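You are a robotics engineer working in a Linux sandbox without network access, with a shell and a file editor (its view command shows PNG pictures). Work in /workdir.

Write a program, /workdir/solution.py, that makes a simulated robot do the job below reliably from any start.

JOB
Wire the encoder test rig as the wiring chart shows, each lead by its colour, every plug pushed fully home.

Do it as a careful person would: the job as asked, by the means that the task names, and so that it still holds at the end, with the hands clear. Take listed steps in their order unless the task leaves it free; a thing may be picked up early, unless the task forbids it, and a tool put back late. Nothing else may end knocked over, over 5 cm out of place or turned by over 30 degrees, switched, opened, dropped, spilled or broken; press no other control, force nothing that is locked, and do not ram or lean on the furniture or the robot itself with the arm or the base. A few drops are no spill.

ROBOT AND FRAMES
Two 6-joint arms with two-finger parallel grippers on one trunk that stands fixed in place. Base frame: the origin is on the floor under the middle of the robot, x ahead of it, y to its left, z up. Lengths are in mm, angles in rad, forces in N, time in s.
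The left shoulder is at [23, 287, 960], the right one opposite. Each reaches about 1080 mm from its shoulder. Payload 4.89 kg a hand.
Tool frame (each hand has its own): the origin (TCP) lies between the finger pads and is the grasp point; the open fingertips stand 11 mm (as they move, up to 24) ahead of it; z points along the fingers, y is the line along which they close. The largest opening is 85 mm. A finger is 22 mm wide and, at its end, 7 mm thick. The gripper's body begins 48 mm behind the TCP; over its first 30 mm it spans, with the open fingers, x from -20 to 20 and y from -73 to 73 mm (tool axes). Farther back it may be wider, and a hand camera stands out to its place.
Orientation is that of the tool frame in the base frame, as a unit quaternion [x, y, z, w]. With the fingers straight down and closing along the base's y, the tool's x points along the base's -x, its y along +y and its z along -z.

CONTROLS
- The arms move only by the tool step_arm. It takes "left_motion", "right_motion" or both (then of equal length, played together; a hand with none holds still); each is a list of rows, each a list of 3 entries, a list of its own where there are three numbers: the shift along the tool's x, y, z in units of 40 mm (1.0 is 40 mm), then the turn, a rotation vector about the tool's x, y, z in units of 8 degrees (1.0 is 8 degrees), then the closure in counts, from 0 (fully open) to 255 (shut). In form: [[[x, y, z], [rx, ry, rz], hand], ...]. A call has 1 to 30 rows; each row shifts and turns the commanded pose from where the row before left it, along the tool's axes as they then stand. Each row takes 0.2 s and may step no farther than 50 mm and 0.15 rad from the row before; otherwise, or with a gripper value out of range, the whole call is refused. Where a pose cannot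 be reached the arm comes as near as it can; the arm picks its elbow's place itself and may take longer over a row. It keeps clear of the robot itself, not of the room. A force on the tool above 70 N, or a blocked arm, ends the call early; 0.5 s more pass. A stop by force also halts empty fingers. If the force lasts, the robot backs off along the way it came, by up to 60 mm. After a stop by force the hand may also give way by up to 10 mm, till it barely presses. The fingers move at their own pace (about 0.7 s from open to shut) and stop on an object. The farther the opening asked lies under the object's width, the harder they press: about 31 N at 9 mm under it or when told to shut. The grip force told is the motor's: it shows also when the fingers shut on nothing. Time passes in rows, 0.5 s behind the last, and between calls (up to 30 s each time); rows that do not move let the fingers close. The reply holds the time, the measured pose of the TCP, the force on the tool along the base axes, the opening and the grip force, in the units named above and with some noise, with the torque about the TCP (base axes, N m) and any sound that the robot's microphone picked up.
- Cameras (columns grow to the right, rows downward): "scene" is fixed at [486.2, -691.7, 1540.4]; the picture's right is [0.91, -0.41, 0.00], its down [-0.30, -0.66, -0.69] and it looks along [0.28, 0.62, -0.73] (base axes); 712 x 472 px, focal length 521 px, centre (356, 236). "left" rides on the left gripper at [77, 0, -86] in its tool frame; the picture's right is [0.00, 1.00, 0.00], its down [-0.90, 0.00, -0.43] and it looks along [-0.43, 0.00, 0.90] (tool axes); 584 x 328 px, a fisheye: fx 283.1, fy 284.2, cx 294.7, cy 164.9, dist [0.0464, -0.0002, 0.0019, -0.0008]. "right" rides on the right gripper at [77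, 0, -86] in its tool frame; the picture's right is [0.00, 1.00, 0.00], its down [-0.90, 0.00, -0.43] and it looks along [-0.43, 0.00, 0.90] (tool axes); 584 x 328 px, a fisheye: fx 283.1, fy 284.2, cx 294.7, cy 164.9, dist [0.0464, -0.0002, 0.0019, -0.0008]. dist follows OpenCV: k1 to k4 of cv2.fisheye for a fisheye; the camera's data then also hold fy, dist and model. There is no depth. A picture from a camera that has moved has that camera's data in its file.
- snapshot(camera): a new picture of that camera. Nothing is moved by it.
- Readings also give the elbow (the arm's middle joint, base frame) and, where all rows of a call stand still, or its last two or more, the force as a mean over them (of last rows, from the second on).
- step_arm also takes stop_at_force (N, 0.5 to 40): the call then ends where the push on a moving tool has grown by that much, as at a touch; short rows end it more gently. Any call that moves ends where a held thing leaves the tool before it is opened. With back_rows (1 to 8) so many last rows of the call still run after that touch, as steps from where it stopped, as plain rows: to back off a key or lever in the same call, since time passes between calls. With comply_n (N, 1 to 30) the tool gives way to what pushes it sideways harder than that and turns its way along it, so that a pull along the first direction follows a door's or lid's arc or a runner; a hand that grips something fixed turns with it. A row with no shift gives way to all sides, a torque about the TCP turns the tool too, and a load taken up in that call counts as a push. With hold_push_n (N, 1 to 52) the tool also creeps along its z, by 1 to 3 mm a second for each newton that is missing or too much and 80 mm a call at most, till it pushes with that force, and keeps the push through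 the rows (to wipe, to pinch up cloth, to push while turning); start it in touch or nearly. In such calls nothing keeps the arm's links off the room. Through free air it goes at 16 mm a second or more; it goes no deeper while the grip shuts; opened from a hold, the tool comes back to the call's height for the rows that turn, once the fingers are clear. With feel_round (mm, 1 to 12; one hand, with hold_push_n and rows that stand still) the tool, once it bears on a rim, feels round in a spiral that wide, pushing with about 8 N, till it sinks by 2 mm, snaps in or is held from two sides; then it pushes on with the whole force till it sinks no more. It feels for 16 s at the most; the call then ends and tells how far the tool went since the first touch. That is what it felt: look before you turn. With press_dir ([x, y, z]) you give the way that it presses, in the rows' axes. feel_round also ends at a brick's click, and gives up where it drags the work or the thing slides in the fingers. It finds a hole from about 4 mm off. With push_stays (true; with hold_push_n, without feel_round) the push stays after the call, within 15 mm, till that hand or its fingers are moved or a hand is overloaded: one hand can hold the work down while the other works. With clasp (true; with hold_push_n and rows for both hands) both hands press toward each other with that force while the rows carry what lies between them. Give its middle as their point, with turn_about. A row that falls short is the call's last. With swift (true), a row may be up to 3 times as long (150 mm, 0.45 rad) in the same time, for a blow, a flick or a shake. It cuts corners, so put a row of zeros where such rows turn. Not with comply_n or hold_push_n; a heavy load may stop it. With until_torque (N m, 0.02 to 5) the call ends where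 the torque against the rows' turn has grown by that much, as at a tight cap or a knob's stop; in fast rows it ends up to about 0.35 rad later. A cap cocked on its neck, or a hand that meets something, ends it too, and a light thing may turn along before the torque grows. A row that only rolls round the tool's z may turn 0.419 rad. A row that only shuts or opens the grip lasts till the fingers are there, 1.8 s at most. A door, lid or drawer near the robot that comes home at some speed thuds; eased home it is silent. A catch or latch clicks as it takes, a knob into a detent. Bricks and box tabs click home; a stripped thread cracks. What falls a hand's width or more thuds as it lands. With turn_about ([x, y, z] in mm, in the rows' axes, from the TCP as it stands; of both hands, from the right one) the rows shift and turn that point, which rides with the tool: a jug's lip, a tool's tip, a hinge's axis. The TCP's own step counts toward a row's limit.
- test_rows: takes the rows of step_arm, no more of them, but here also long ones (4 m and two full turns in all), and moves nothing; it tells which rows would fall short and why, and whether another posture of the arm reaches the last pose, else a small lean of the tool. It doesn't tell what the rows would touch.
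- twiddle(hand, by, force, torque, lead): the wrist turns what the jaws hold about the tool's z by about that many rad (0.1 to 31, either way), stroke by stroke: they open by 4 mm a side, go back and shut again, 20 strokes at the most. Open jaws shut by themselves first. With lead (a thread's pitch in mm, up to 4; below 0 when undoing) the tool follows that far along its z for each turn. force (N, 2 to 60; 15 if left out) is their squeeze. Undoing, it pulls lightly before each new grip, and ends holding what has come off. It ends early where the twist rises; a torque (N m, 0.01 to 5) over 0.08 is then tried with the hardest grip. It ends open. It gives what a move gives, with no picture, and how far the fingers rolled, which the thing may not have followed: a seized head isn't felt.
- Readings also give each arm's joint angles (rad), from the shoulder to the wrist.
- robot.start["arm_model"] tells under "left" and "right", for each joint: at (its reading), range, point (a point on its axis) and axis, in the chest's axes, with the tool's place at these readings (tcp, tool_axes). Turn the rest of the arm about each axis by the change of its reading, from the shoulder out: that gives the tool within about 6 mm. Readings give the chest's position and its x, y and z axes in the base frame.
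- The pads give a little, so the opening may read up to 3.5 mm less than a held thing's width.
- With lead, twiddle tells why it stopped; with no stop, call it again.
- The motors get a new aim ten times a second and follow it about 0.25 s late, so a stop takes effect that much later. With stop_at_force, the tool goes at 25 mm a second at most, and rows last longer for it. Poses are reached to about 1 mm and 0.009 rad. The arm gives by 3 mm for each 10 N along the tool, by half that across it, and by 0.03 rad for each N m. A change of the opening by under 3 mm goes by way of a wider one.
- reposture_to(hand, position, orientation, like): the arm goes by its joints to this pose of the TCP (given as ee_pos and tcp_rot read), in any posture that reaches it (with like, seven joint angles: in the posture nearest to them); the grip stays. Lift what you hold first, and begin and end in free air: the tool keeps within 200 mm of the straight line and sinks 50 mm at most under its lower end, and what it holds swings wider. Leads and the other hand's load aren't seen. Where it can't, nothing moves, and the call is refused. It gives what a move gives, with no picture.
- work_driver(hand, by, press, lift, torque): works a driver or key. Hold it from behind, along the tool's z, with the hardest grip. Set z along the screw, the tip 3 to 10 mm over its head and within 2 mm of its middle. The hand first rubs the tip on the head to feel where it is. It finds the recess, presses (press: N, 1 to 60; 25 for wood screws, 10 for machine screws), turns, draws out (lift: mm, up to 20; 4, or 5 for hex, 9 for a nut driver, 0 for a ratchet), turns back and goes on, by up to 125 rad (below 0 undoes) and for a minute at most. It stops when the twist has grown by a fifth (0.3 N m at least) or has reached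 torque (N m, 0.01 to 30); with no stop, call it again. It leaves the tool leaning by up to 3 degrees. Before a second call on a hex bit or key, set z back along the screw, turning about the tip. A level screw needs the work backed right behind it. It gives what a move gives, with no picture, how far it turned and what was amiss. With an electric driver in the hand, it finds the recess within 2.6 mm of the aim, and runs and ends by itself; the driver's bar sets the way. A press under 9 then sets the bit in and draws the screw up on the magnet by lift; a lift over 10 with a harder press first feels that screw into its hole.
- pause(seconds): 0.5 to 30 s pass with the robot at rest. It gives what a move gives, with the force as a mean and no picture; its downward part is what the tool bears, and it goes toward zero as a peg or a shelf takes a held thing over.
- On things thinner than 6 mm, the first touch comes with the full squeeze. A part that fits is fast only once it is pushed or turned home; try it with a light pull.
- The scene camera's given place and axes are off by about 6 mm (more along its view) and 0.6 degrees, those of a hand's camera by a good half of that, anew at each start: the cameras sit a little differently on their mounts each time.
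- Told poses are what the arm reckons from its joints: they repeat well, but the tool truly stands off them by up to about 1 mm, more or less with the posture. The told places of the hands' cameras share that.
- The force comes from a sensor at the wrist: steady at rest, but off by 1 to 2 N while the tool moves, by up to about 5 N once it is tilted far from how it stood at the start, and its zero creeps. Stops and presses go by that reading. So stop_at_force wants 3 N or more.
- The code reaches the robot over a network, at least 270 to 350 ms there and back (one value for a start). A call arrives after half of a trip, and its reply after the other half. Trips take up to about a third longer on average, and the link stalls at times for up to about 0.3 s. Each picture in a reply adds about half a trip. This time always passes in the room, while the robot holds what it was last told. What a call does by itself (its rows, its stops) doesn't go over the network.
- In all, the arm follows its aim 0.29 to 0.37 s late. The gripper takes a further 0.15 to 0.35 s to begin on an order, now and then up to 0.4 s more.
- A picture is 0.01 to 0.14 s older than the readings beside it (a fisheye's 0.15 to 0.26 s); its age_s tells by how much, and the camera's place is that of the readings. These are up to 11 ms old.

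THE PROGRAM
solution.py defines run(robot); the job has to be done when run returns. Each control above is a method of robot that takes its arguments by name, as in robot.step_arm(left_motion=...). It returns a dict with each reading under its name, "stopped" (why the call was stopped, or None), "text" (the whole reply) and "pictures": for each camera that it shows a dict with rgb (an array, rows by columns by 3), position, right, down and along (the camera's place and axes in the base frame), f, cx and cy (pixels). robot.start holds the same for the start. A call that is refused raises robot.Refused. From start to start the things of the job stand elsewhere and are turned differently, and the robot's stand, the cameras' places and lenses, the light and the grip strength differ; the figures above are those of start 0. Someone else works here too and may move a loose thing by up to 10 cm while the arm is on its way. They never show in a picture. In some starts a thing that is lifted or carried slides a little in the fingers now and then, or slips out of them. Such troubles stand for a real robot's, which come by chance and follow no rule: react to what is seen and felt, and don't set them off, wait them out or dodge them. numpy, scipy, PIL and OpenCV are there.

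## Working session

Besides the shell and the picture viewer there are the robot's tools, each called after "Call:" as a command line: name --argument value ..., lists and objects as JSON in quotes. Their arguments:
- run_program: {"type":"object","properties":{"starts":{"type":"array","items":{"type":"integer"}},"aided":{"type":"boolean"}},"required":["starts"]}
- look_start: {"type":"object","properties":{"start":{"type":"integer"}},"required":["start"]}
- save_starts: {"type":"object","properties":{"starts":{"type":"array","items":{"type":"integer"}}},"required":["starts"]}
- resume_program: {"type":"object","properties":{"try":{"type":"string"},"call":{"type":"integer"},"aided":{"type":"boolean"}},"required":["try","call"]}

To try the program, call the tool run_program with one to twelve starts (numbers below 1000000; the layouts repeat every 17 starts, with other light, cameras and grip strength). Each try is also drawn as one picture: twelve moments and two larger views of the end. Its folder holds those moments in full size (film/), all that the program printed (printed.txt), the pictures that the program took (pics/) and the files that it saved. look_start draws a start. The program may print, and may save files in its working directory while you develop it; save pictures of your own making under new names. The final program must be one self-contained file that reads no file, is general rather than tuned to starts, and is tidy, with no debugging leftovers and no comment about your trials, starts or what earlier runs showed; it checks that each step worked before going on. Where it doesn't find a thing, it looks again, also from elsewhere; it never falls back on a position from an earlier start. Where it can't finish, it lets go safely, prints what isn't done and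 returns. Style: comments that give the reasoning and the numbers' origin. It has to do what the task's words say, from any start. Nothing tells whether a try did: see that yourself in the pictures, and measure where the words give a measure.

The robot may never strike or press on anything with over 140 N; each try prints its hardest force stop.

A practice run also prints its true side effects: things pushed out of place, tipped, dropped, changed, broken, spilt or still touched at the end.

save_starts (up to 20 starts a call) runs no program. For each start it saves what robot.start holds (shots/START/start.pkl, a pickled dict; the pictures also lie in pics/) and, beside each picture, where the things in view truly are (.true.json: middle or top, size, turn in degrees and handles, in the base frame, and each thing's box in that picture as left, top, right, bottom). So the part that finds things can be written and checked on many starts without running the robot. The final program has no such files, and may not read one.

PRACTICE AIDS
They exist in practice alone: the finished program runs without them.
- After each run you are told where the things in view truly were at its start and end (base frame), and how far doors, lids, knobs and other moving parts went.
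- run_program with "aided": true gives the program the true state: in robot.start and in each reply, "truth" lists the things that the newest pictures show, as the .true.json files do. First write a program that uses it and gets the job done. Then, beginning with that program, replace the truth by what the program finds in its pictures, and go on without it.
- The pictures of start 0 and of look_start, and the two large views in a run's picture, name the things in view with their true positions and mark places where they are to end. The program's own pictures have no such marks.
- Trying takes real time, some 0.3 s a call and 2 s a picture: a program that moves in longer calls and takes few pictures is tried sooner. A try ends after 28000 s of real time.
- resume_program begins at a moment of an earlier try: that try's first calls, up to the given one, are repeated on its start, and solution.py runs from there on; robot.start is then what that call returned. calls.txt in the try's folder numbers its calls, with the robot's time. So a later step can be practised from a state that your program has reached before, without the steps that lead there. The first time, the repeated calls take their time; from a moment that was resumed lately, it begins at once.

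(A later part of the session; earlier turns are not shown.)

View /workdir/runs/021_start10200/film.png

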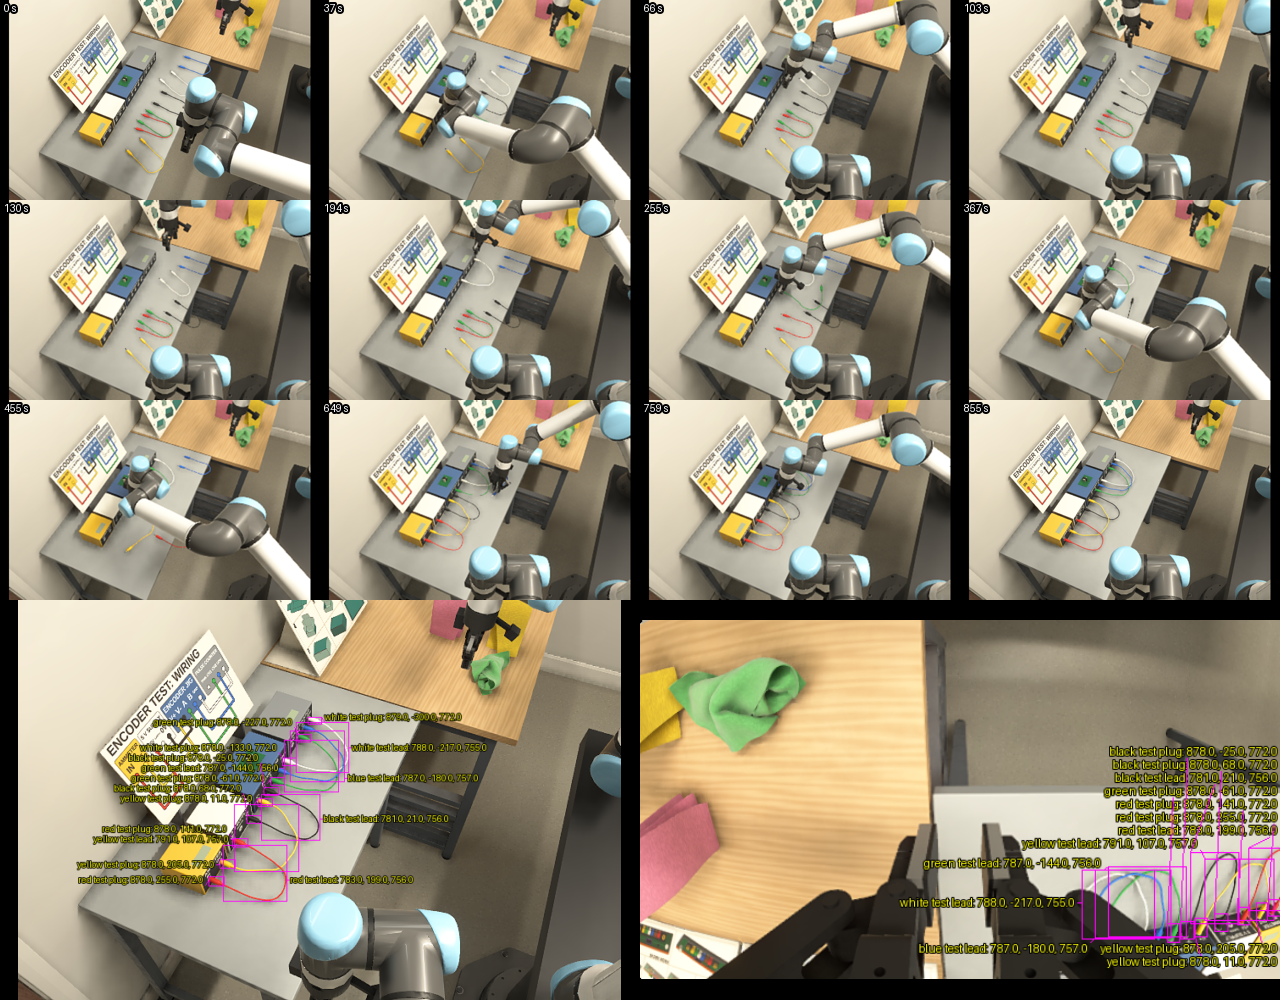

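Call:
run_program --starts '[10212,10213,10214,10215,10216,20414,20415,20416,20412,20413]'

```text
start 10212: the program ran to its end; ended at 992 s after 459 calls; force stops 0; side effects: none; picture: runs/022_start10212/film.png
truly, at the start (base frame, mm): yellow test lead middle [625.0, 385.0, 742.0]; yellow test plug middle [725.0, 424.0, 746.0], turned -92.0 degrees; yellow test plug middle [722.0, 340.0, 746.0], turned -92.0 degrees; red test lead middle [588.0, 233.0, 742.0]; red test plug middle [681.0, 287.0, 746.0], turned -83.0 degrees; red test plug middle [691.0, 204.0, 746.0], turned -83.0 degrees; green test lead middle [616.0, 118.0, 744.0]; green test plug middle [707.0, 166.0, 746.0], turned -86.0 degrees; green test plug middle [722.0, 94.0, 746.0], turned -85.0 degrees; black test lead middle [668.0, 105.0, 742.0]; black test plug middle [774.0, 123.0, 746.0], turned -105.0 degrees; black test plug middle [753.0, 41.0, 746.0], turned -98.0 degrees; white test lead middle [559.0, -26.0, 741.0]; white test plug middle [660.0, 9.0, 746.0], turned -94.0 degrees; white test plug middle [655.0, -74.0, 746.0], turned -94.0 degrees; blue test lead middle [641.0, -311.0, 742.0]
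truly, at the end (base frame, mm): yellow test lead middle [741.0, 208.0, 759.0]; yellow test plug middle [828.0, 304.0, 772.0], turned -91.0 degrees; yellow test plug middle [828.0, 111.0, 772.0], turned -90.0 degrees; red test lead middle [733.0, 297.0, 756.0]; red test plug middle [828.0, 354.0, 772.0], turned -90.0 degrees; red test plug middle [828.0, 240.0, 772.0], turned -90.0 degrees; green test lead middle [738.0, -47.0, 756.0]; green test plug middle [828.0, 39.0, 772.0], turned -90.0 degrees; green test plug middle [828.0, -128.0, 772.0], turned -89.0 degrees; black test lead middle [732.0, 119.0, 755.0]; black test plug middle [828.0, 168.0, 772.0], turned -90.0 degrees; black test plug middle [828.0, 75.0, 772.0], turned -89.0 degrees; white test lead middle [737.0, -118.0, 756.0]; white test plug middle [828.0, -33.0, 772.0], turned -89.0 degrees; white test plug middle [828.0, -200.0, 772.0], turned -90.0 degrees; blue test lead middle [737.0, -80.0, 757.0]
All twelve plugs are home.

start 10213: the program ran to its end; ended at 868 s after 413 calls; force stops 0; side effects: none; picture: runs/022_start10213/film.png
truly, at the start (base frame, mm): yellow test lead middle [559.0, 207.0, 741.0]; yellow test plug middle [664.0, 230.0, 746.0], turned -100.0 degrees; yellow test plug middle [648.0, 148.0, 746.0], turned -100.0 degrees; red test lead middle [662.0, 43.0, 742.0]; red test plug middle [728.0, 126.0, 746.0], turned -62.0 degrees; red test plug middle [769.0, 53.0, 746.0], turned -61.0 degrees; green test lead middle [661.0, -61.0, 742.0]; green test plug middle [769.0, -39.0, 746.0], turned -101.0 degrees; green test plug middle [748.0, -121.0, 746.0], turned -104.0 degrees; black test lead middle [687.0, -238.0, 743.0]; black test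 plug middle [765.0, -164.0, 746.0], turned -69.0 degrees; black test plug middle [793.0, -243.0, 746.0], turned -70.0 degrees; white test lead middle [636.0, -286.0, 742.0]; white test plug middle [713.0, -212.0, 746.0], turned -68.0 degrees; white test plug middle [743.0, -290.0, 746.0], turned -69.0 degrees; blue test lead middle [685.0, -431.0, 742.0]
truly, at the end (base frame, mm): yellow test lead middle [741.0, 8.0, 759.0]; yellow test plug middle [828.0, 104.0, 772.0], turned -90.0 degrees; yellow test plug middle [828.0, -89.0, 772.0], turned -90.0 degrees; red test lead middle [733.0, 98.0, 756.0]; red test plug middle [828.0, 155.0, 772.0], turned -91.0 degrees; red test plug middle [828.0, 40.0, 772.0], turned -89.0 degrees; green test lead middle [737.0, -245.0, 758.0]; green test plug middle [828.0, -161.0, 772.0], turned -89.0 degrees; green test plug middle [829.0, -328.0, 772.0], turned -89.0 degrees; black test lead middle [732.0, -78.0, 756.0]; black test plug middle [828.0, -31.0, 772.0], turned -91.0 degrees; black test plug middle [828.0, -125.0, 772.0], turned -89.0 degrees; white test lead middle [738.0, -317.0, 756.0]; white test plug middle [828.0, -233.0, 772.0], turned -89.0 degrees; white test plug middle [829.0, -400.0, 772.0], turned -89.0 degrees; blue test lead middle [737.0, -280.0, 757.0]
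All twelve plugs are home.

start 10214: the program ran to its end; ended at 962 s after 455 calls; force stops 0; side effects: none; picture: runs/022_start10214/film.png
truly, at the start (base frame, mm): yellow test lead middle [634.0, 346.0, 742.0]; yellow test plug middle [732.0, 391.0, 746.0], turned -89.0 degrees; yellow test plug middle [734.0, 306.0, 746.0], turned -89.0 degrees; red test lead middle [648.0, 195.0, 744.0]; red test plug middle [734.0, 259.0, 746.0], turned -76.0 degrees; red test plug middle [754.0, 177.0, 746.0], turned -76.0 degrees; green test lead middle [627.0, 133.0, 743.0]; green test plug middle [734.0, 120.0, 746.0], turned -119.0 degrees; green test plug middle [692.0, 48.0, 746.0], turned -120.0 degrees; black test lead middle [665.0, -69.0, 742.0]; black test plug middle [746.0, 1.0, 746.0], turned -72.0 degrees; black test plug middle [772.0, -79.0, 746.0], turned -72.0 degrees; white test lead middle [680.0, -175.0, 742.0]; white test plug middle [785.0, -153.0, 746.0], turned -101.0 degrees; white test plug middle [768.0, -235.0, 746.0], turned -101.0 degrees; blue test lead middle [680.0, -376.0, 742.0]
truly, at the end (base frame, mm): yellow test lead middle [740.0, 159.0, 759.0]; yellow test plug middle [828.0, 254.0, 772.0], turned -91.0 degrees; yellow test plug middle [828.0, 61.0, 772.0], turned -91.0 degrees; red test lead middle [733.0, 247.0, 755.0]; red test plug middle [828.0, 304.0, 772.0], turned -90.0 degrees; red test plug middle [828.0, 190.0, 772.0], turned -91.0 degrees; green test lead middle [737.0, -95.0, 756.0]; green test plug middle [828.0, -11.0, 772.0], turned -89.0 degrees; green test plug middle [828.0, -178.0, 772.0], turned -90.0 degrees; black test lead middle [732.0, 73.0, 755.0]; black test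 plug middle [828.0, 118.0, 772.0], turned -91.0 degrees; black test plug middle [828.0, 25.0, 772.0], turned -91.0 degrees; white test lead middle [737.0, -166.0, 755.0]; white test plug middle [828.0, -83.0, 772.0], turned -89.0 degrees; white test plug middle [828.0, -250.0, 772.0], turned -91.0 degrees; blue test lead middle [736.0, -131.0, 758.0]
All twelve plugs are home.

start 10215: the program ran to its end; ended at 1030 s after 472 calls; force stops 0; side effects: none; picture: runs/022_start10215/film.png
truly, at the start (base frame, mm): yellow test lead middle [663.0, 231.0, 742.0]; yellow test plug middle [759.0, 279.0, 746.0], turned -87.0 degrees; yellow test plug middle [764.0, 195.0, 746.0], turned -87.0 degrees; red test lead middle [736.0, 41.0, 742.0]; red test plug middle [841.0, 60.0, 746.0], turned -103.0 degrees; red test plug middle [822.0, -22.0, 746.0], turned -103.0 degrees; green test lead middle [672.0, -5.0, 744.0]; green test plug middle [777.0, 17.0, 746.0], turned -101.0 degrees; green test plug middle [761.0, -65.0, 746.0], turned -101.0 degrees; black test lead middle [743.0, -123.0, 742.0]; black test plug middle [844.0, -89.0, 746.0], turned -95.0 degrees; black test plug middle [838.0, -173.0, 746.0], turned -95.0 degrees; white test lead middle [736.0, -246.0, 742.0]; white test plug middle [843.0, -246.0, 746.0], turned -113.0 degrees; white test plug middle [811.0, -323.0, 746.0], turned -113.0 degrees; blue test lead middle [607.0, -427.0, 741.0]
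truly, at the end (base frame, mm): yellow test lead middle [790.0, 60.0, 759.0]; yellow test plug middle [878.0, 155.0, 772.0], turned -91.0 degrees; yellow test plug middle [878.0, -38.0, 772.0], turned -91.0 degrees; red test lead middle [783.0, 147.0, 755.0]; red test plug middle [878.0, 205.0, 772.0], turned -91.0 degrees; red test plug middle [878.0, 90.0, 772.0], turned -90.0 degrees; green test lead middle [788.0, -196.0, 756.0]; green test plug middle [879.0, -111.0, 772.0], turned -89.0 degrees; green test plug middle [879.0, -278.0, 772.0], turned -89.0 degrees; black test lead middle [782.0, -28.0, 755.0]; black test plug middle [878.0, 18.0, 772.0], turned -89.0 degrees; black test plug middle [878.0, -74.0, 772.0], turned -91.0 degrees; white test lead middle [788.0, -266.0, 755.0]; white test plug middle [878.0, -182.0, 772.0], turned -91.0 degrees; white test plug middle [879.0, -350.0, 772.0], turned -90.0 degrees; blue test lead middle [787.0, -231.0, 758.0]
All twelve plugs are home.

start 10216: the program ran to its end; ended at 1258 s after 570 calls; force stops 0; side effects: none; picture: runs/022_start10216/film.png
truly, at the start (base frame, mm): yellow test lead middle [659.0, 442.0, 742.0]; yellow test plug middle [766.0, 433.0, 746.0], turned -118.0 degrees; yellow test plug middle [727.0, 359.0, 746.0], turned -118.0 degrees; red test lead middle [563.0, 156.0, 742.0]; red test plug middle [651.0, 218.0, 746.0], turned -78.0 degrees; red test plug middle [667.0, 139.0, 746.0], turned -75.0 degrees; green test lead middle [550.0, 104.0, 744.0]; green test plug middle [653.0, 86.0, 746.0], turned -122.0 degrees; green test plug middle [616.0, 18.0, 746.0], turned -125.0 degrees; black test lead middle [637.0, 48.0, 744.0]; black test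 plug middle [736.0, 102.0, 746.0], turned -117.0 degrees; black test plug middle [696.0, 29.0, 746.0], turned -118.0 degrees; white test lead middle [636.0, -93.0, 742.0]; white test plug middle [739.0, -64.0, 746.0], turned -97.0 degrees; white test plug middle [728.0, -147.0, 746.0], turned -97.0 degrees; blue test lead middle [581.0, -302.0, 742.0]
truly, at the end (base frame, mm): yellow test lead middle [691.0, 208.0, 758.0]; yellow test plug middle [778.0, 304.0, 772.0], turned -90.0 degrees; yellow test plug middle [778.0, 111.0, 772.0], turned -90.0 degrees; red test lead middle [683.0, 296.0, 755.0]; red test plug middle [778.0, 354.0, 772.0], turned -91.0 degrees; red test plug middle [778.0, 240.0, 772.0], turned -90.0 degrees; green test lead middle [691.0, -46.0, 756.0]; green test plug middle [778.0, 39.0, 772.0], turned -90.0 degrees; green test plug middle [778.0, -128.0, 772.0], turned -91.0 degrees; black test lead middle [713.0, 73.0, 761.0]; black test plug middle [778.0, 168.0, 772.0], turned -91.0 degrees; black test plug middle [778.0, 75.0, 772.0], turned -91.0 degrees; white test lead middle [688.0, -116.0, 756.0]; white test plug middle [778.0, -33.0, 772.0], turned -90.0 degrees; white test plug middle [778.0, -200.0, 772.0], turned -91.0 degrees; blue test lead middle [687.0, -81.0, 757.0]
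All twelve plugs are home.

start 20414: the program ran to its end; ended at 991 s after 452 calls; force stops 0; side effects: none; picture: runs/022_start20414/film.png
truly, at the start (base frame, mm): yellow test lead middle [634.0, 346.0, 742.0]; yellow test plug middle [732.0, 391.0, 746.0], turned -89.0 degrees; yellow test plug middle [734.0, 306.0, 746.0], turned -89.0 degrees; red test lead middle [648.0, 195.0, 744.0]; red test plug middle [734.0, 259.0, 746.0], turned -76.0 degrees; red test plug middle [754.0, 177.0, 746.0], turned -76.0 degrees; green test lead middle [627.0, 133.0, 743.0]; green test plug middle [734.0, 120.0, 746.0], turned -119.0 degrees; green test plug middle [692.0, 48.0, 746.0], turned -120.0 degrees; black test lead middle [665.0, -69.0, 742.0]; black test plug middle [746.0, 1.0, 746.0], turned -72.0 degrees; black test plug middle [772.0, -79.0, 746.0], turned -72.0 degrees; white test lead middle [680.0, -175.0, 742.0]; white test plug middle [785.0, -153.0, 746.0], turned -101.0 degrees; white test plug middle [768.0, -235.0, 746.0], turned -101.0 degrees; blue test lead middle [680.0, -376.0, 742.0]
truly, at the end (base frame, mm): yellow test lead middle [740.0, 159.0, 759.0]; yellow test plug middle [828.0, 254.0, 772.0], turned -91.0 degrees; yellow test plug middle [828.0, 61.0, 772.0], turned -91.0 degrees; red test lead middle [733.0, 247.0, 755.0]; red test plug middle [828.0, 304.0, 772.0], turned -91.0 degrees; red test plug middle [828.0, 190.0, 772.0], turned -91.0 degrees; green test lead middle [737.0, -94.0, 756.0]; green test plug middle [828.0, -11.0, 772.0], turned -90.0 degrees; green test plug middle [828.0, -178.0, 772.0], turned -91.0 degrees; black test lead middle [732.0, 73.0, 756.0]; black test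 plug middle [828.0, 118.0, 772.0], turned -91.0 degrees; black test plug middle [828.0, 25.0, 772.0], turned -91.0 degrees; white test lead middle [737.0, -166.0, 755.0]; white test plug middle [828.0, -83.0, 772.0], turned -89.0 degrees; white test plug middle [828.0, -250.0, 772.0], turned -91.0 degrees; blue test lead middle [737.0, -131.0, 757.0]
All twelve plugs are home.

start 20415: the program ran to its end; ended at 918 s after 433 calls; force stops 0; side effects: none; picture: runs/022_start20415/film.png
truly, at the start (base frame, mm): yellow test lead middle [663.0, 231.0, 742.0]; yellow test plug middle [759.0, 279.0, 746.0], turned -87.0 degrees; yellow test plug middle [764.0, 195.0, 746.0], turned -87.0 degrees; red test lead middle [736.0, 41.0, 742.0]; red test plug middle [841.0, 60.0, 746.0], turned -103.0 degrees; red test plug middle [822.0, -22.0, 746.0], turned -103.0 degrees; green test lead middle [672.0, -5.0, 744.0]; green test plug middle [777.0, 17.0, 746.0], turned -101.0 degrees; green test plug middle [761.0, -65.0, 746.0], turned -101.0 degrees; black test lead middle [743.0, -123.0, 742.0]; black test plug middle [844.0, -89.0, 746.0], turned -95.0 degrees; black test plug middle [838.0, -173.0, 746.0], turned -95.0 degrees; white test lead middle [736.0, -246.0, 742.0]; white test plug middle [843.0, -246.0, 746.0], turned -113.0 degrees; white test plug middle [811.0, -323.0, 746.0], turned -113.0 degrees; blue test lead middle [607.0, -427.0, 741.0]
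truly, at the end (base frame, mm): yellow test lead middle [790.0, 59.0, 759.0]; yellow test plug middle [878.0, 154.0, 772.0], turned -91.0 degrees; yellow test plug middle [878.0, -38.0, 772.0], turned -91.0 degrees; red test lead middle [783.0, 148.0, 755.0]; red test plug middle [878.0, 205.0, 772.0], turned -91.0 degrees; red test plug middle [878.0, 91.0, 772.0], turned -91.0 degrees; green test lead middle [788.0, -193.0, 756.0]; green test plug middle [878.0, -110.0, 772.0], turned -91.0 degrees; green test plug middle [879.0, -277.0, 772.0], turned -91.0 degrees; black test lead middle [782.0, -27.0, 756.0]; black test plug middle [878.0, 19.0, 772.0], turned -91.0 degrees; black test plug middle [878.0, -75.0, 772.0], turned -90.0 degrees; white test lead middle [788.0, -266.0, 755.0]; white test plug middle [878.0, -182.0, 772.0], turned -91.0 degrees; white test plug middle [879.0, -349.0, 772.0], turned -91.0 degrees; blue test lead middle [787.0, -230.0, 758.0]
All twelve plugs are home.

start 20416: the program ran to its end; ended at 937 s after 447 calls; force stops 0; side effects: none; picture: runs/022_start20416/film.png
truly, at the start (base frame, mm): yellow test lead middle [659.0, 442.0, 742.0]; yellow test plug middle [766.0, 433.0, 746.0], turned -118.0 degrees; yellow test plug middle [727.0, 359.0, 746.0], turned -118.0 degrees; red test lead middle [563.0, 156.0, 742.0]; red test plug middle [651.0, 218.0, 746.0], turned -78.0 degrees; red test plug middle [667.0, 139.0, 746.0], turned -75.0 degrees; green test lead middle [550.0, 104.0, 744.0]; green test plug middle [653.0, 86.0, 746.0], turned -122.0 degrees; green test plug middle [616.0, 18.0, 746.0], turned -125.0 degrees; black test lead middle [637.0, 48.0, 744.0]; black test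 plug middle [736.0, 102.0, 746.0], turned -117.0 degrees; black test plug middle [696.0, 29.0, 746.0], turned -118.0 degrees; white test lead middle [636.0, -93.0, 742.0]; white test plug middle [739.0, -64.0, 746.0], turned -97.0 degrees; white test plug middle [728.0, -147.0, 746.0], turned -97.0 degrees; blue test lead middle [581.0, -302.0, 742.0]
truly, at the end (base frame, mm): yellow test lead middle [691.0, 208.0, 758.0]; yellow test plug middle [778.0, 304.0, 772.0], turned -91.0 degrees; yellow test plug middle [778.0, 111.0, 772.0], turned -90.0 degrees; red test lead middle [683.0, 297.0, 755.0]; red test plug middle [778.0, 354.0, 772.0], turned -91.0 degrees; red test plug middle [778.0, 240.0, 772.0], turned -90.0 degrees; green test lead middle [687.0, -44.0, 756.0]; green test plug middle [778.0, 39.0, 772.0], turned -91.0 degrees; green test plug middle [778.0, -128.0, 772.0], turned -91.0 degrees; black test lead middle [711.0, 75.0, 757.0]; black test plug middle [778.0, 168.0, 772.0], turned -91.0 degrees; black test plug middle [778.0, 75.0, 772.0], turned -91.0 degrees; white test lead middle [688.0, -117.0, 756.0]; white test plug middle [778.0, -33.0, 772.0], turned -90.0 degrees; white test plug middle [778.0, -200.0, 772.0], turned -91.0 degrees; blue test lead middle [687.0, -81.0, 758.0]
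All twelve plugs are home.

start 20412: the program ran to its end; ended at 1038 s after 487 calls; force stops 0; side effects: none; picture: runs/022_start20412/film.png
truly, at the start (base frame, mm): yellow test lead middle [625.0, 385.0, 742.0]; yellow test plug middle [725.0, 424.0, 746.0], turned -92.0 degrees; yellow test plug middle [722.0, 340.0, 746.0], turned -92.0 degrees; red test lead middle [588.0, 233.0, 742.0]; red test plug middle [681.0, 287.0, 746.0], turned -83.0 degrees; red test plug middle [691.0, 204.0, 746.0], turned -83.0 degrees; green test lead middle [616.0, 118.0, 744.0]; green test plug middle [707.0, 166.0, 746.0], turned -86.0 degrees; green test plug middle [722.0, 94.0, 746.0], turned -85.0 degrees; black test lead middle [668.0, 105.0, 742.0]; black test plug middle [774.0, 123.0, 746.0], turned -105.0 degrees; black test plug middle [753.0, 41.0, 746.0], turned -98.0 degrees; white test lead middle [559.0, -26.0, 741.0]; white test plug middle [660.0, 9.0, 746.0], turned -94.0 degrees; white test plug middle [655.0, -74.0, 746.0], turned -94.0 degrees; blue test lead middle [641.0, -311.0, 742.0]
truly, at the end (base frame, mm): yellow test lead middle [761.0, 221.0, 797.0]; yellow test plug middle [828.0, 304.0, 772.0], turned -91.0 degrees; yellow test plug middle [828.0, 111.0, 772.0], turned -89.0 degrees; red test lead middle [733.0, 304.0, 756.0]; red test plug middle [828.0, 354.0, 772.0], turned -90.0 degrees; red test plug middle [828.0, 240.0, 772.0], turned -90.0 degrees; green test lead middle [738.0, -47.0, 756.0]; green test plug middle [828.0, 39.0, 772.0], turned -91.0 degrees; green test plug middle [828.0, -128.0, 772.0], turned -89.0 degrees; black test lead middle [732.0, 120.0, 756.0]; black test plug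 middle [828.0, 168.0, 772.0], turned -90.0 degrees; black test plug middle [828.0, 75.0, 772.0], turned -91.0 degrees; white test lead middle [738.0, -118.0, 755.0]; white test plug middle [828.0, -33.0, 772.0], turned -89.0 degrees; white test plug middle [828.0, -200.0, 772.0], turned -90.0 degrees; blue test lead middle [737.0, -81.0, 758.0]
All twelve plugs are home.

start 20413: the program ran to its end; ended at 888 s after 414 calls; force stops 0; side effects: none; picture: runs/022_start20413/film.png
truly, at the start (base frame, mm): yellow test lead middle [559.0, 207.0, 741.0]; yellow test plug middle [664.0, 230.0, 746.0], turned -100.0 degrees; yellow test plug middle [648.0, 148.0, 746.0], turned -100.0 degrees; red test lead middle [662.0, 43.0, 742.0]; red test plug middle [728.0, 126.0, 746.0], turned -62.0 degrees; red test plug middle [769.0, 53.0, 746.0], turned -61.0 degrees; green test lead middle [661.0, -61.0, 742.0]; green test plug middle [769.0, -39.0, 746.0], turned -101.0 degrees; green test plug middle [748.0, -121.0, 746.0], turned -104.0 degrees; black test lead middle [687.0, -238.0, 743.0]; black test plug middle [765.0, -164.0, 746.0], turned -69.0 degrees; black test plug middle [793.0, -243.0, 746.0], turned -70.0 degrees; white test lead middle [636.0, -286.0, 742.0]; white test plug middle [713.0, -212.0, 746.0], turned -68.0 degrees; white test plug middle [743.0, -290.0, 746.0], turned -69.0 degrees; blue test lead middle [685.0, -431.0, 742.0]
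truly, at the end (base frame, mm): yellow test lead middle [740.0, 9.0, 759.0]; yellow test plug middle [828.0, 104.0, 772.0], turned -90.0 degrees; yellow test plug middle [828.0, -88.0, 772.0], turned -91.0 degrees; red test lead middle [733.0, 98.0, 755.0]; red test plug middle [828.0, 155.0, 772.0], turned -91.0 degrees; red test plug middle [828.0, 41.0, 772.0], turned -91.0 degrees; green test lead middle [737.0, -245.0, 758.0]; green test plug middle [828.0, -161.0, 772.0], turned -89.0 degrees; green test plug middle [829.0, -328.0, 772.0], turned -90.0 degrees; black test lead middle [732.0, -77.0, 755.0]; black test plug middle [828.0, -31.0, 772.0], turned -91.0 degrees; black test plug middle [828.0, -125.0, 772.0], turned -90.0 degrees; white test lead middle [738.0, -316.0, 756.0]; white test plug middle [828.0, -232.0, 772.0], turned -91.0 degrees; white test plug middle [829.0, -400.0, 772.0], turned -90.0 degrees; blue test lead middle [737.0, -279.0, 756.0]
All twelve plugs are home.
```

View /workdir/runs/022_start10216/film.png

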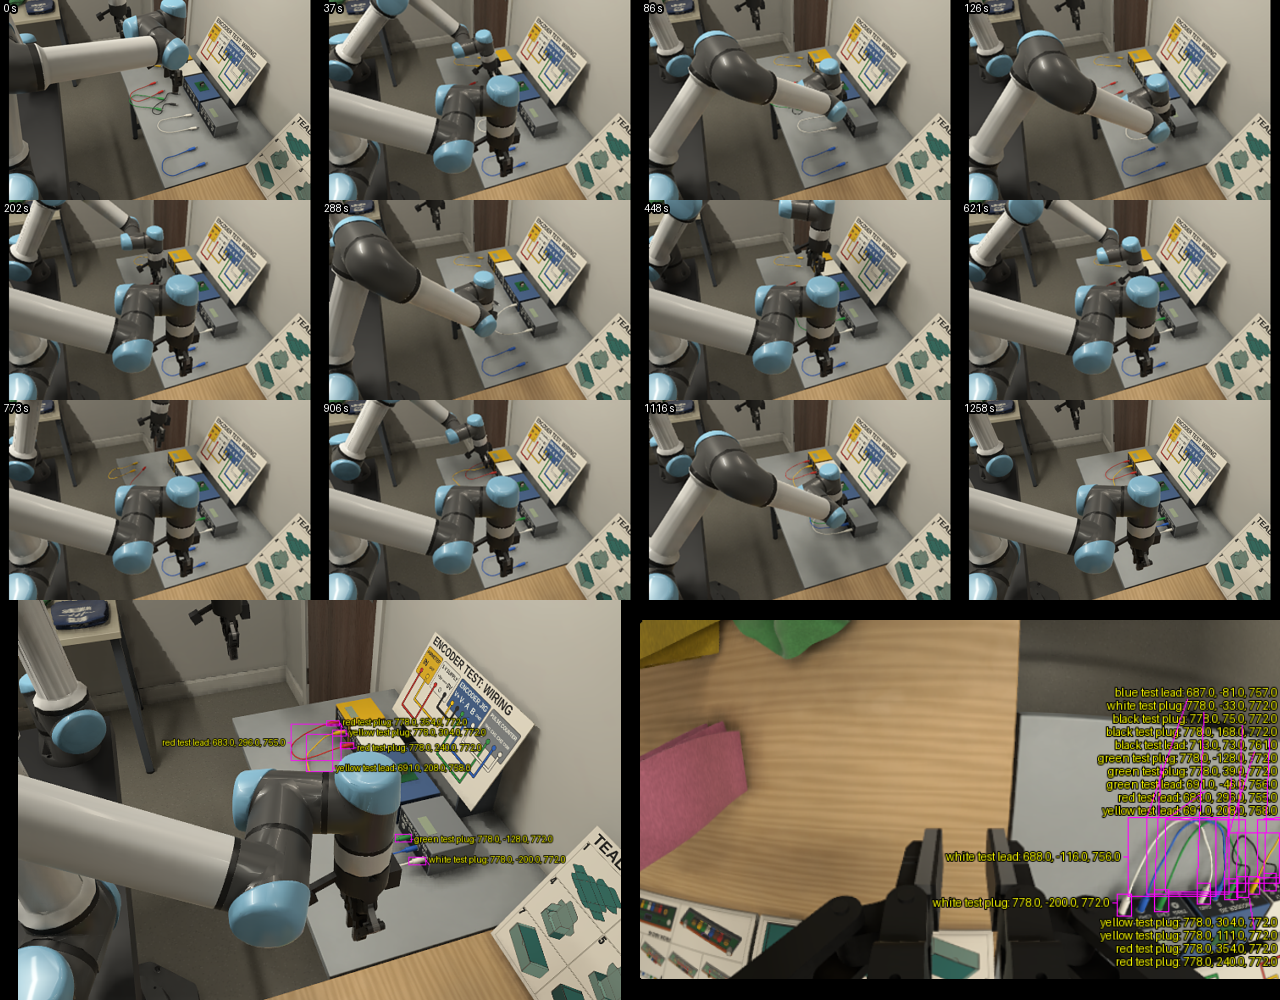

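View /workdir/runs/022_start20412/film.png

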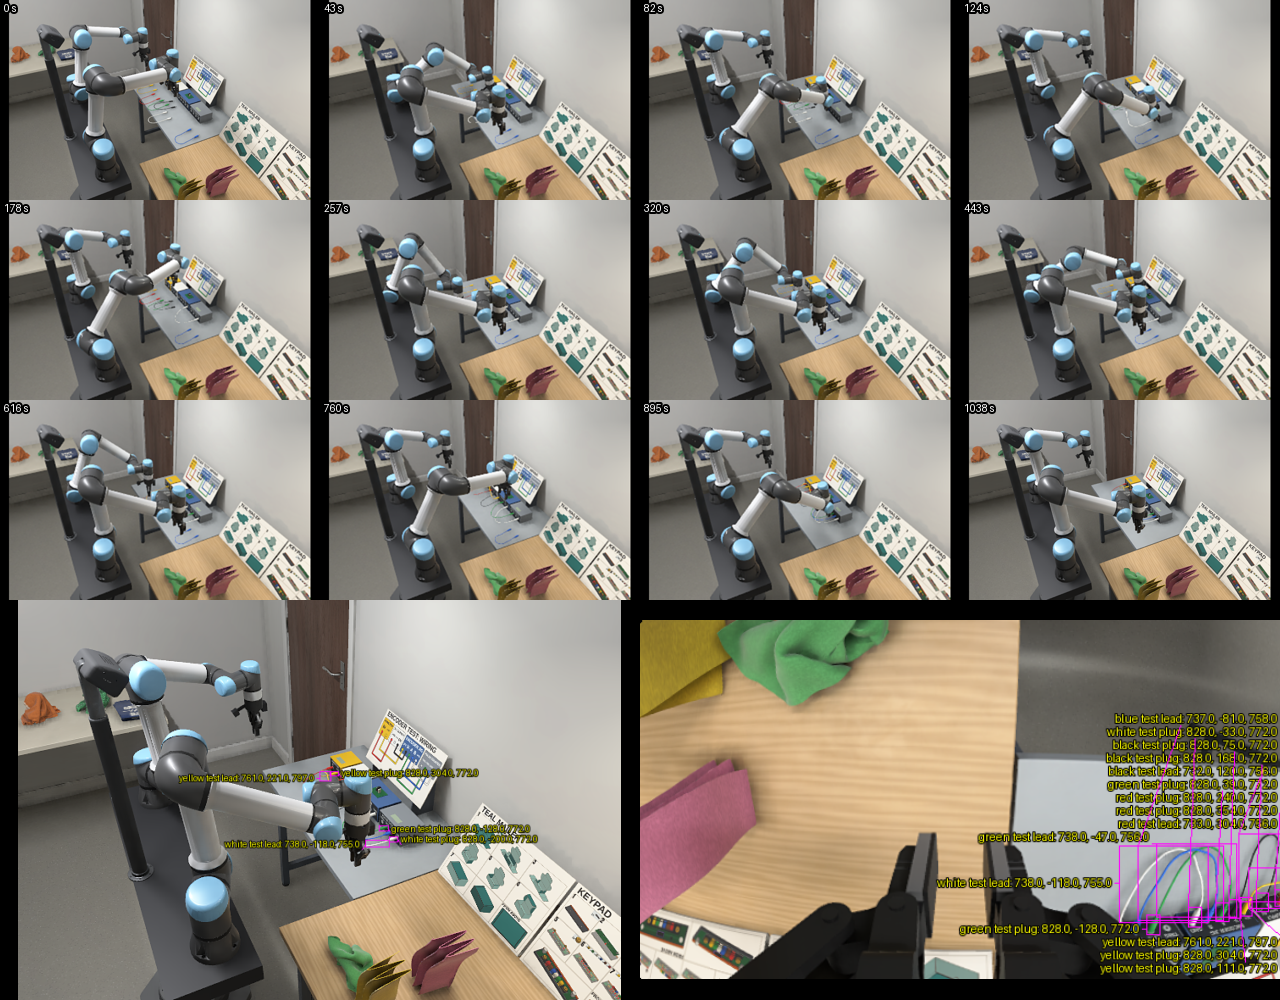

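```bash
cd /workdir && ls runs/022_start10216/film && ls runs/022_start10216/pics | tail -8 && for d in runs/02[12]_*; do echo "$d: $(cat $d/printed.txt | tr '\n' ' ') | $(cmp $d/solution.py solution.py && echo same)"; done
```

```text
00_0s.png
01_37s.png
02_86s.png
03_126s.png
04_202s.png
05_288s.png
06_448s.png
07_621s.png
08_773s.png
09_906s.png
10_1116s.png
11_1258s.png
526_right.json
526_right.png
529_right.json
529_right.png
534_right.json
534_right.png
543_right.json
543_right.png
runs/021_start10200: All twelve plugs are home.  | same
runs/021_start10201: All twelve plugs are home.  | same
runs/021_start10202: All twelve plugs are home.  | same
runs/021_start10203: All twelve plugs are home.  | same
runs/021_start10204: All twelve plugs are home.  | same
runs/021_start10205: All twelve plugs are home.  | same
runs/021_start10206: All twelve plugs are home.  | same
runs/021_start10207: All twelve plugs are home.  | same
runs/021_start10208: All twelve plugs are home.  | same
runs/021_start10209: All twelve plugs are home.  | same
runs/021_start10210: All twelve plugs are home.  | same
runs/021_start10211: All twelve plugs are home.  | same
runs/022_start10212: All twelve plugs are home.  | same
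runs/022_start10213: All twelve plugs are home.  | same
runs/022_start10214: All twelve plugs are home.  | same
runs/022_start10215: All twelve plugs are home.  | same
runs/022_start10216: All twelve plugs are home.  | same
runs/022_start20412: All twelve plugs are home.  | same
runs/022_start20413: All twelve plugs are home.  | same
runs/022_start20414: All twelve plugs are home.  | same
runs/022_start20415: All twelve plugs are home.  | same
runs/022_start20416: All twelve plugs are home.  | same
```

```bash
cd /workdir && tail -45 runs/022_start10216/calls.txt | cut -c1-170; python3 - <<'E'
import glob,os
from PIL import Image,ImageDraw
ds=sorted(glob.glob('runs/022_*'))
W,H=584,328
M=Image.new('RGB',(W*3,H*4))
for i,d in enumerate(ds):
    ps=sorted(glob.glob(d+'/pics/*.png'),key=lambda p:int(os.path.basename(p).split('_')[0]))
    im=Image.open(ps[-1]).convert('RGB').resize((W,H))
    ImageDraw.Draw(im).text((4,4),d[-5:]+' '+os.path.basename(ps[-1]),fill=(255,0,255))
    M.paste(im,((i%3)*W,(i//3)*H))
M.save('/workdir/last_pics_022.png')
E
```

```text
526 1165.7 s step_arm
527 1167.1 s step_arm
528 1169.0 s step_arm
529 1172.4 s step_arm
530 1174.1 s step_arm
531 1177.1 s step_arm
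532 1178.8 s step_arm
533 1180.2 s step_arm
534 1181.5 s step_arm
535 1183.4 s step_arm
536 1186.8 s step_arm
537 1188.3 s step_arm
538 1191.2 s step_arm
539 1192.9 s step_arm
540 1194.4 s step_arm
541 1195.7 s step_arm
542 1197.7 s step_arm
543 1201.2 s step_arm
544 1202.8 s step_arm
545 1205.8 s step_arm
546 1207.5 s step_arm
547 1209.0 s step_arm
548 1210.3 s step_arm
549 1213.0 s step_arm
550 1216.3 s step_arm
551 1218.0 s step_arm
552 1220.9 s step_arm
553 1222.5 s step_arm
554 1224.0 s step_arm
555 1225.3 s step_arm
556 1227.4 s step_arm
557 1230.9 s step_arm
558 1232.7 s step_arm
559 1235.7 s step_arm
560 1237.1 s step_arm
561 1238.6 s step_arm
562 1239.8 s step_arm
563 1241.9 s step_arm
564 1245.2 s step_arm
565 1246.9 s step_arm
566 1250.0 s step_arm
567 1251.6 s step_arm
568 1253.1 s step_arm
569 1255.7 s step_arm
570 1257.4 s step_arm
```

View /workdir/last_pics_022.png

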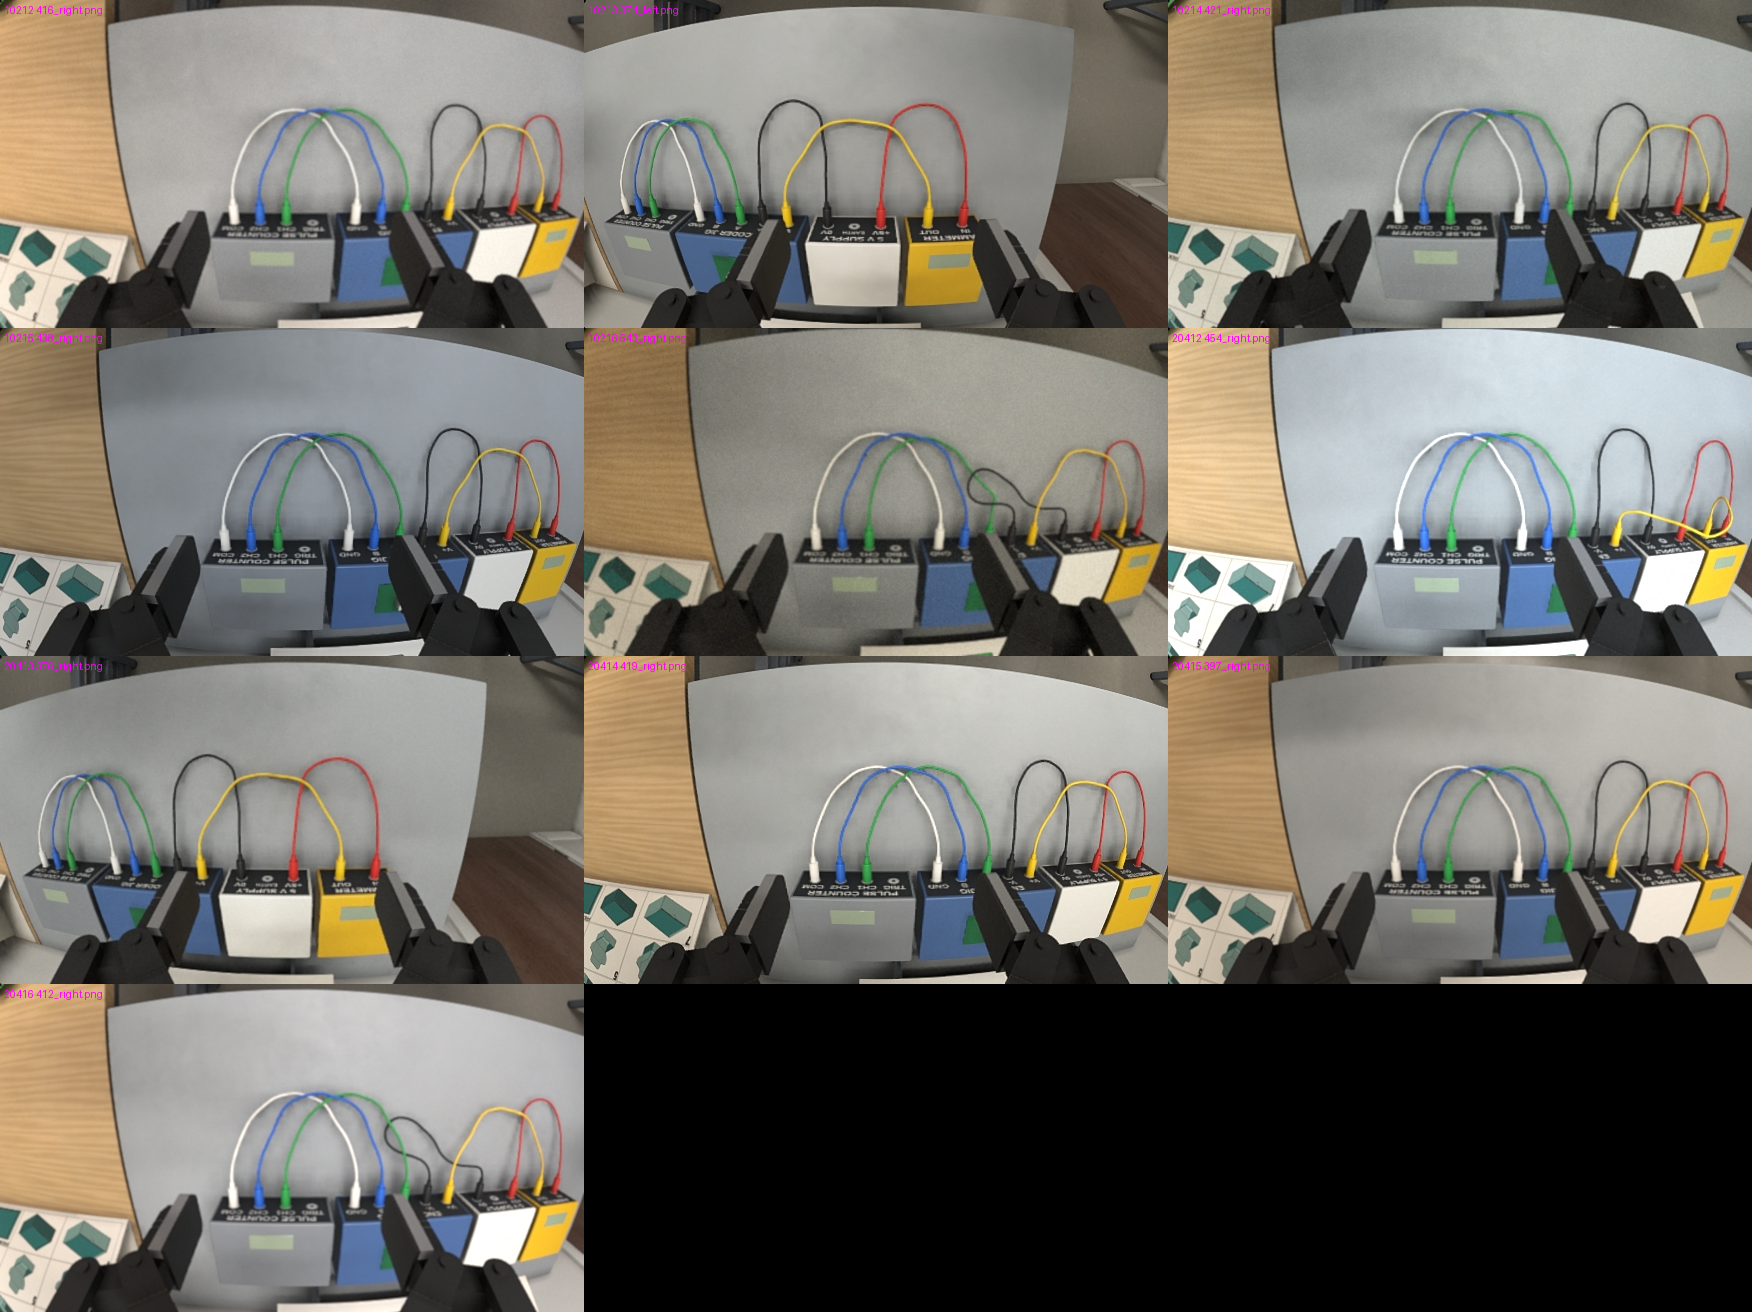

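```bash
cd /workdir && python3 -m py_compile solution.py && grep -nE "^(import|from) " solution.py; echo "--- file/aid use:"; grep -nE "open\(|imread|imwrite|pickle|np\.load|np\.save|\.save\(|truth" solution.py; echo "--- trial talk:"; grep -niE "trial|earlier run|\bruns? [0-9]|start [0-9]|layout|debug|TODO" solution.py; echo "--- prints:"; grep -n "print(" solution.py; md5sum solution.py
```

```text
16:import itertools
17:from collections import Counter, namedtuple
19:import cv2
20:import numpy as np
21:from scipy import ndimage
22:from scipy.optimize import least_squares, minimize
23:from scipy.spatial.transform import Rotation as Rot
--- file/aid use:
--- trial talk:
--- prints:
1265:        print("Stopped early: %s." % trouble)
1267:    print("Not done: %s." % ", ".join(missing) if missing else "All twelve plugs are home.")
940e02e5577b23f3d4463ddb003d10a9  solution.py
```

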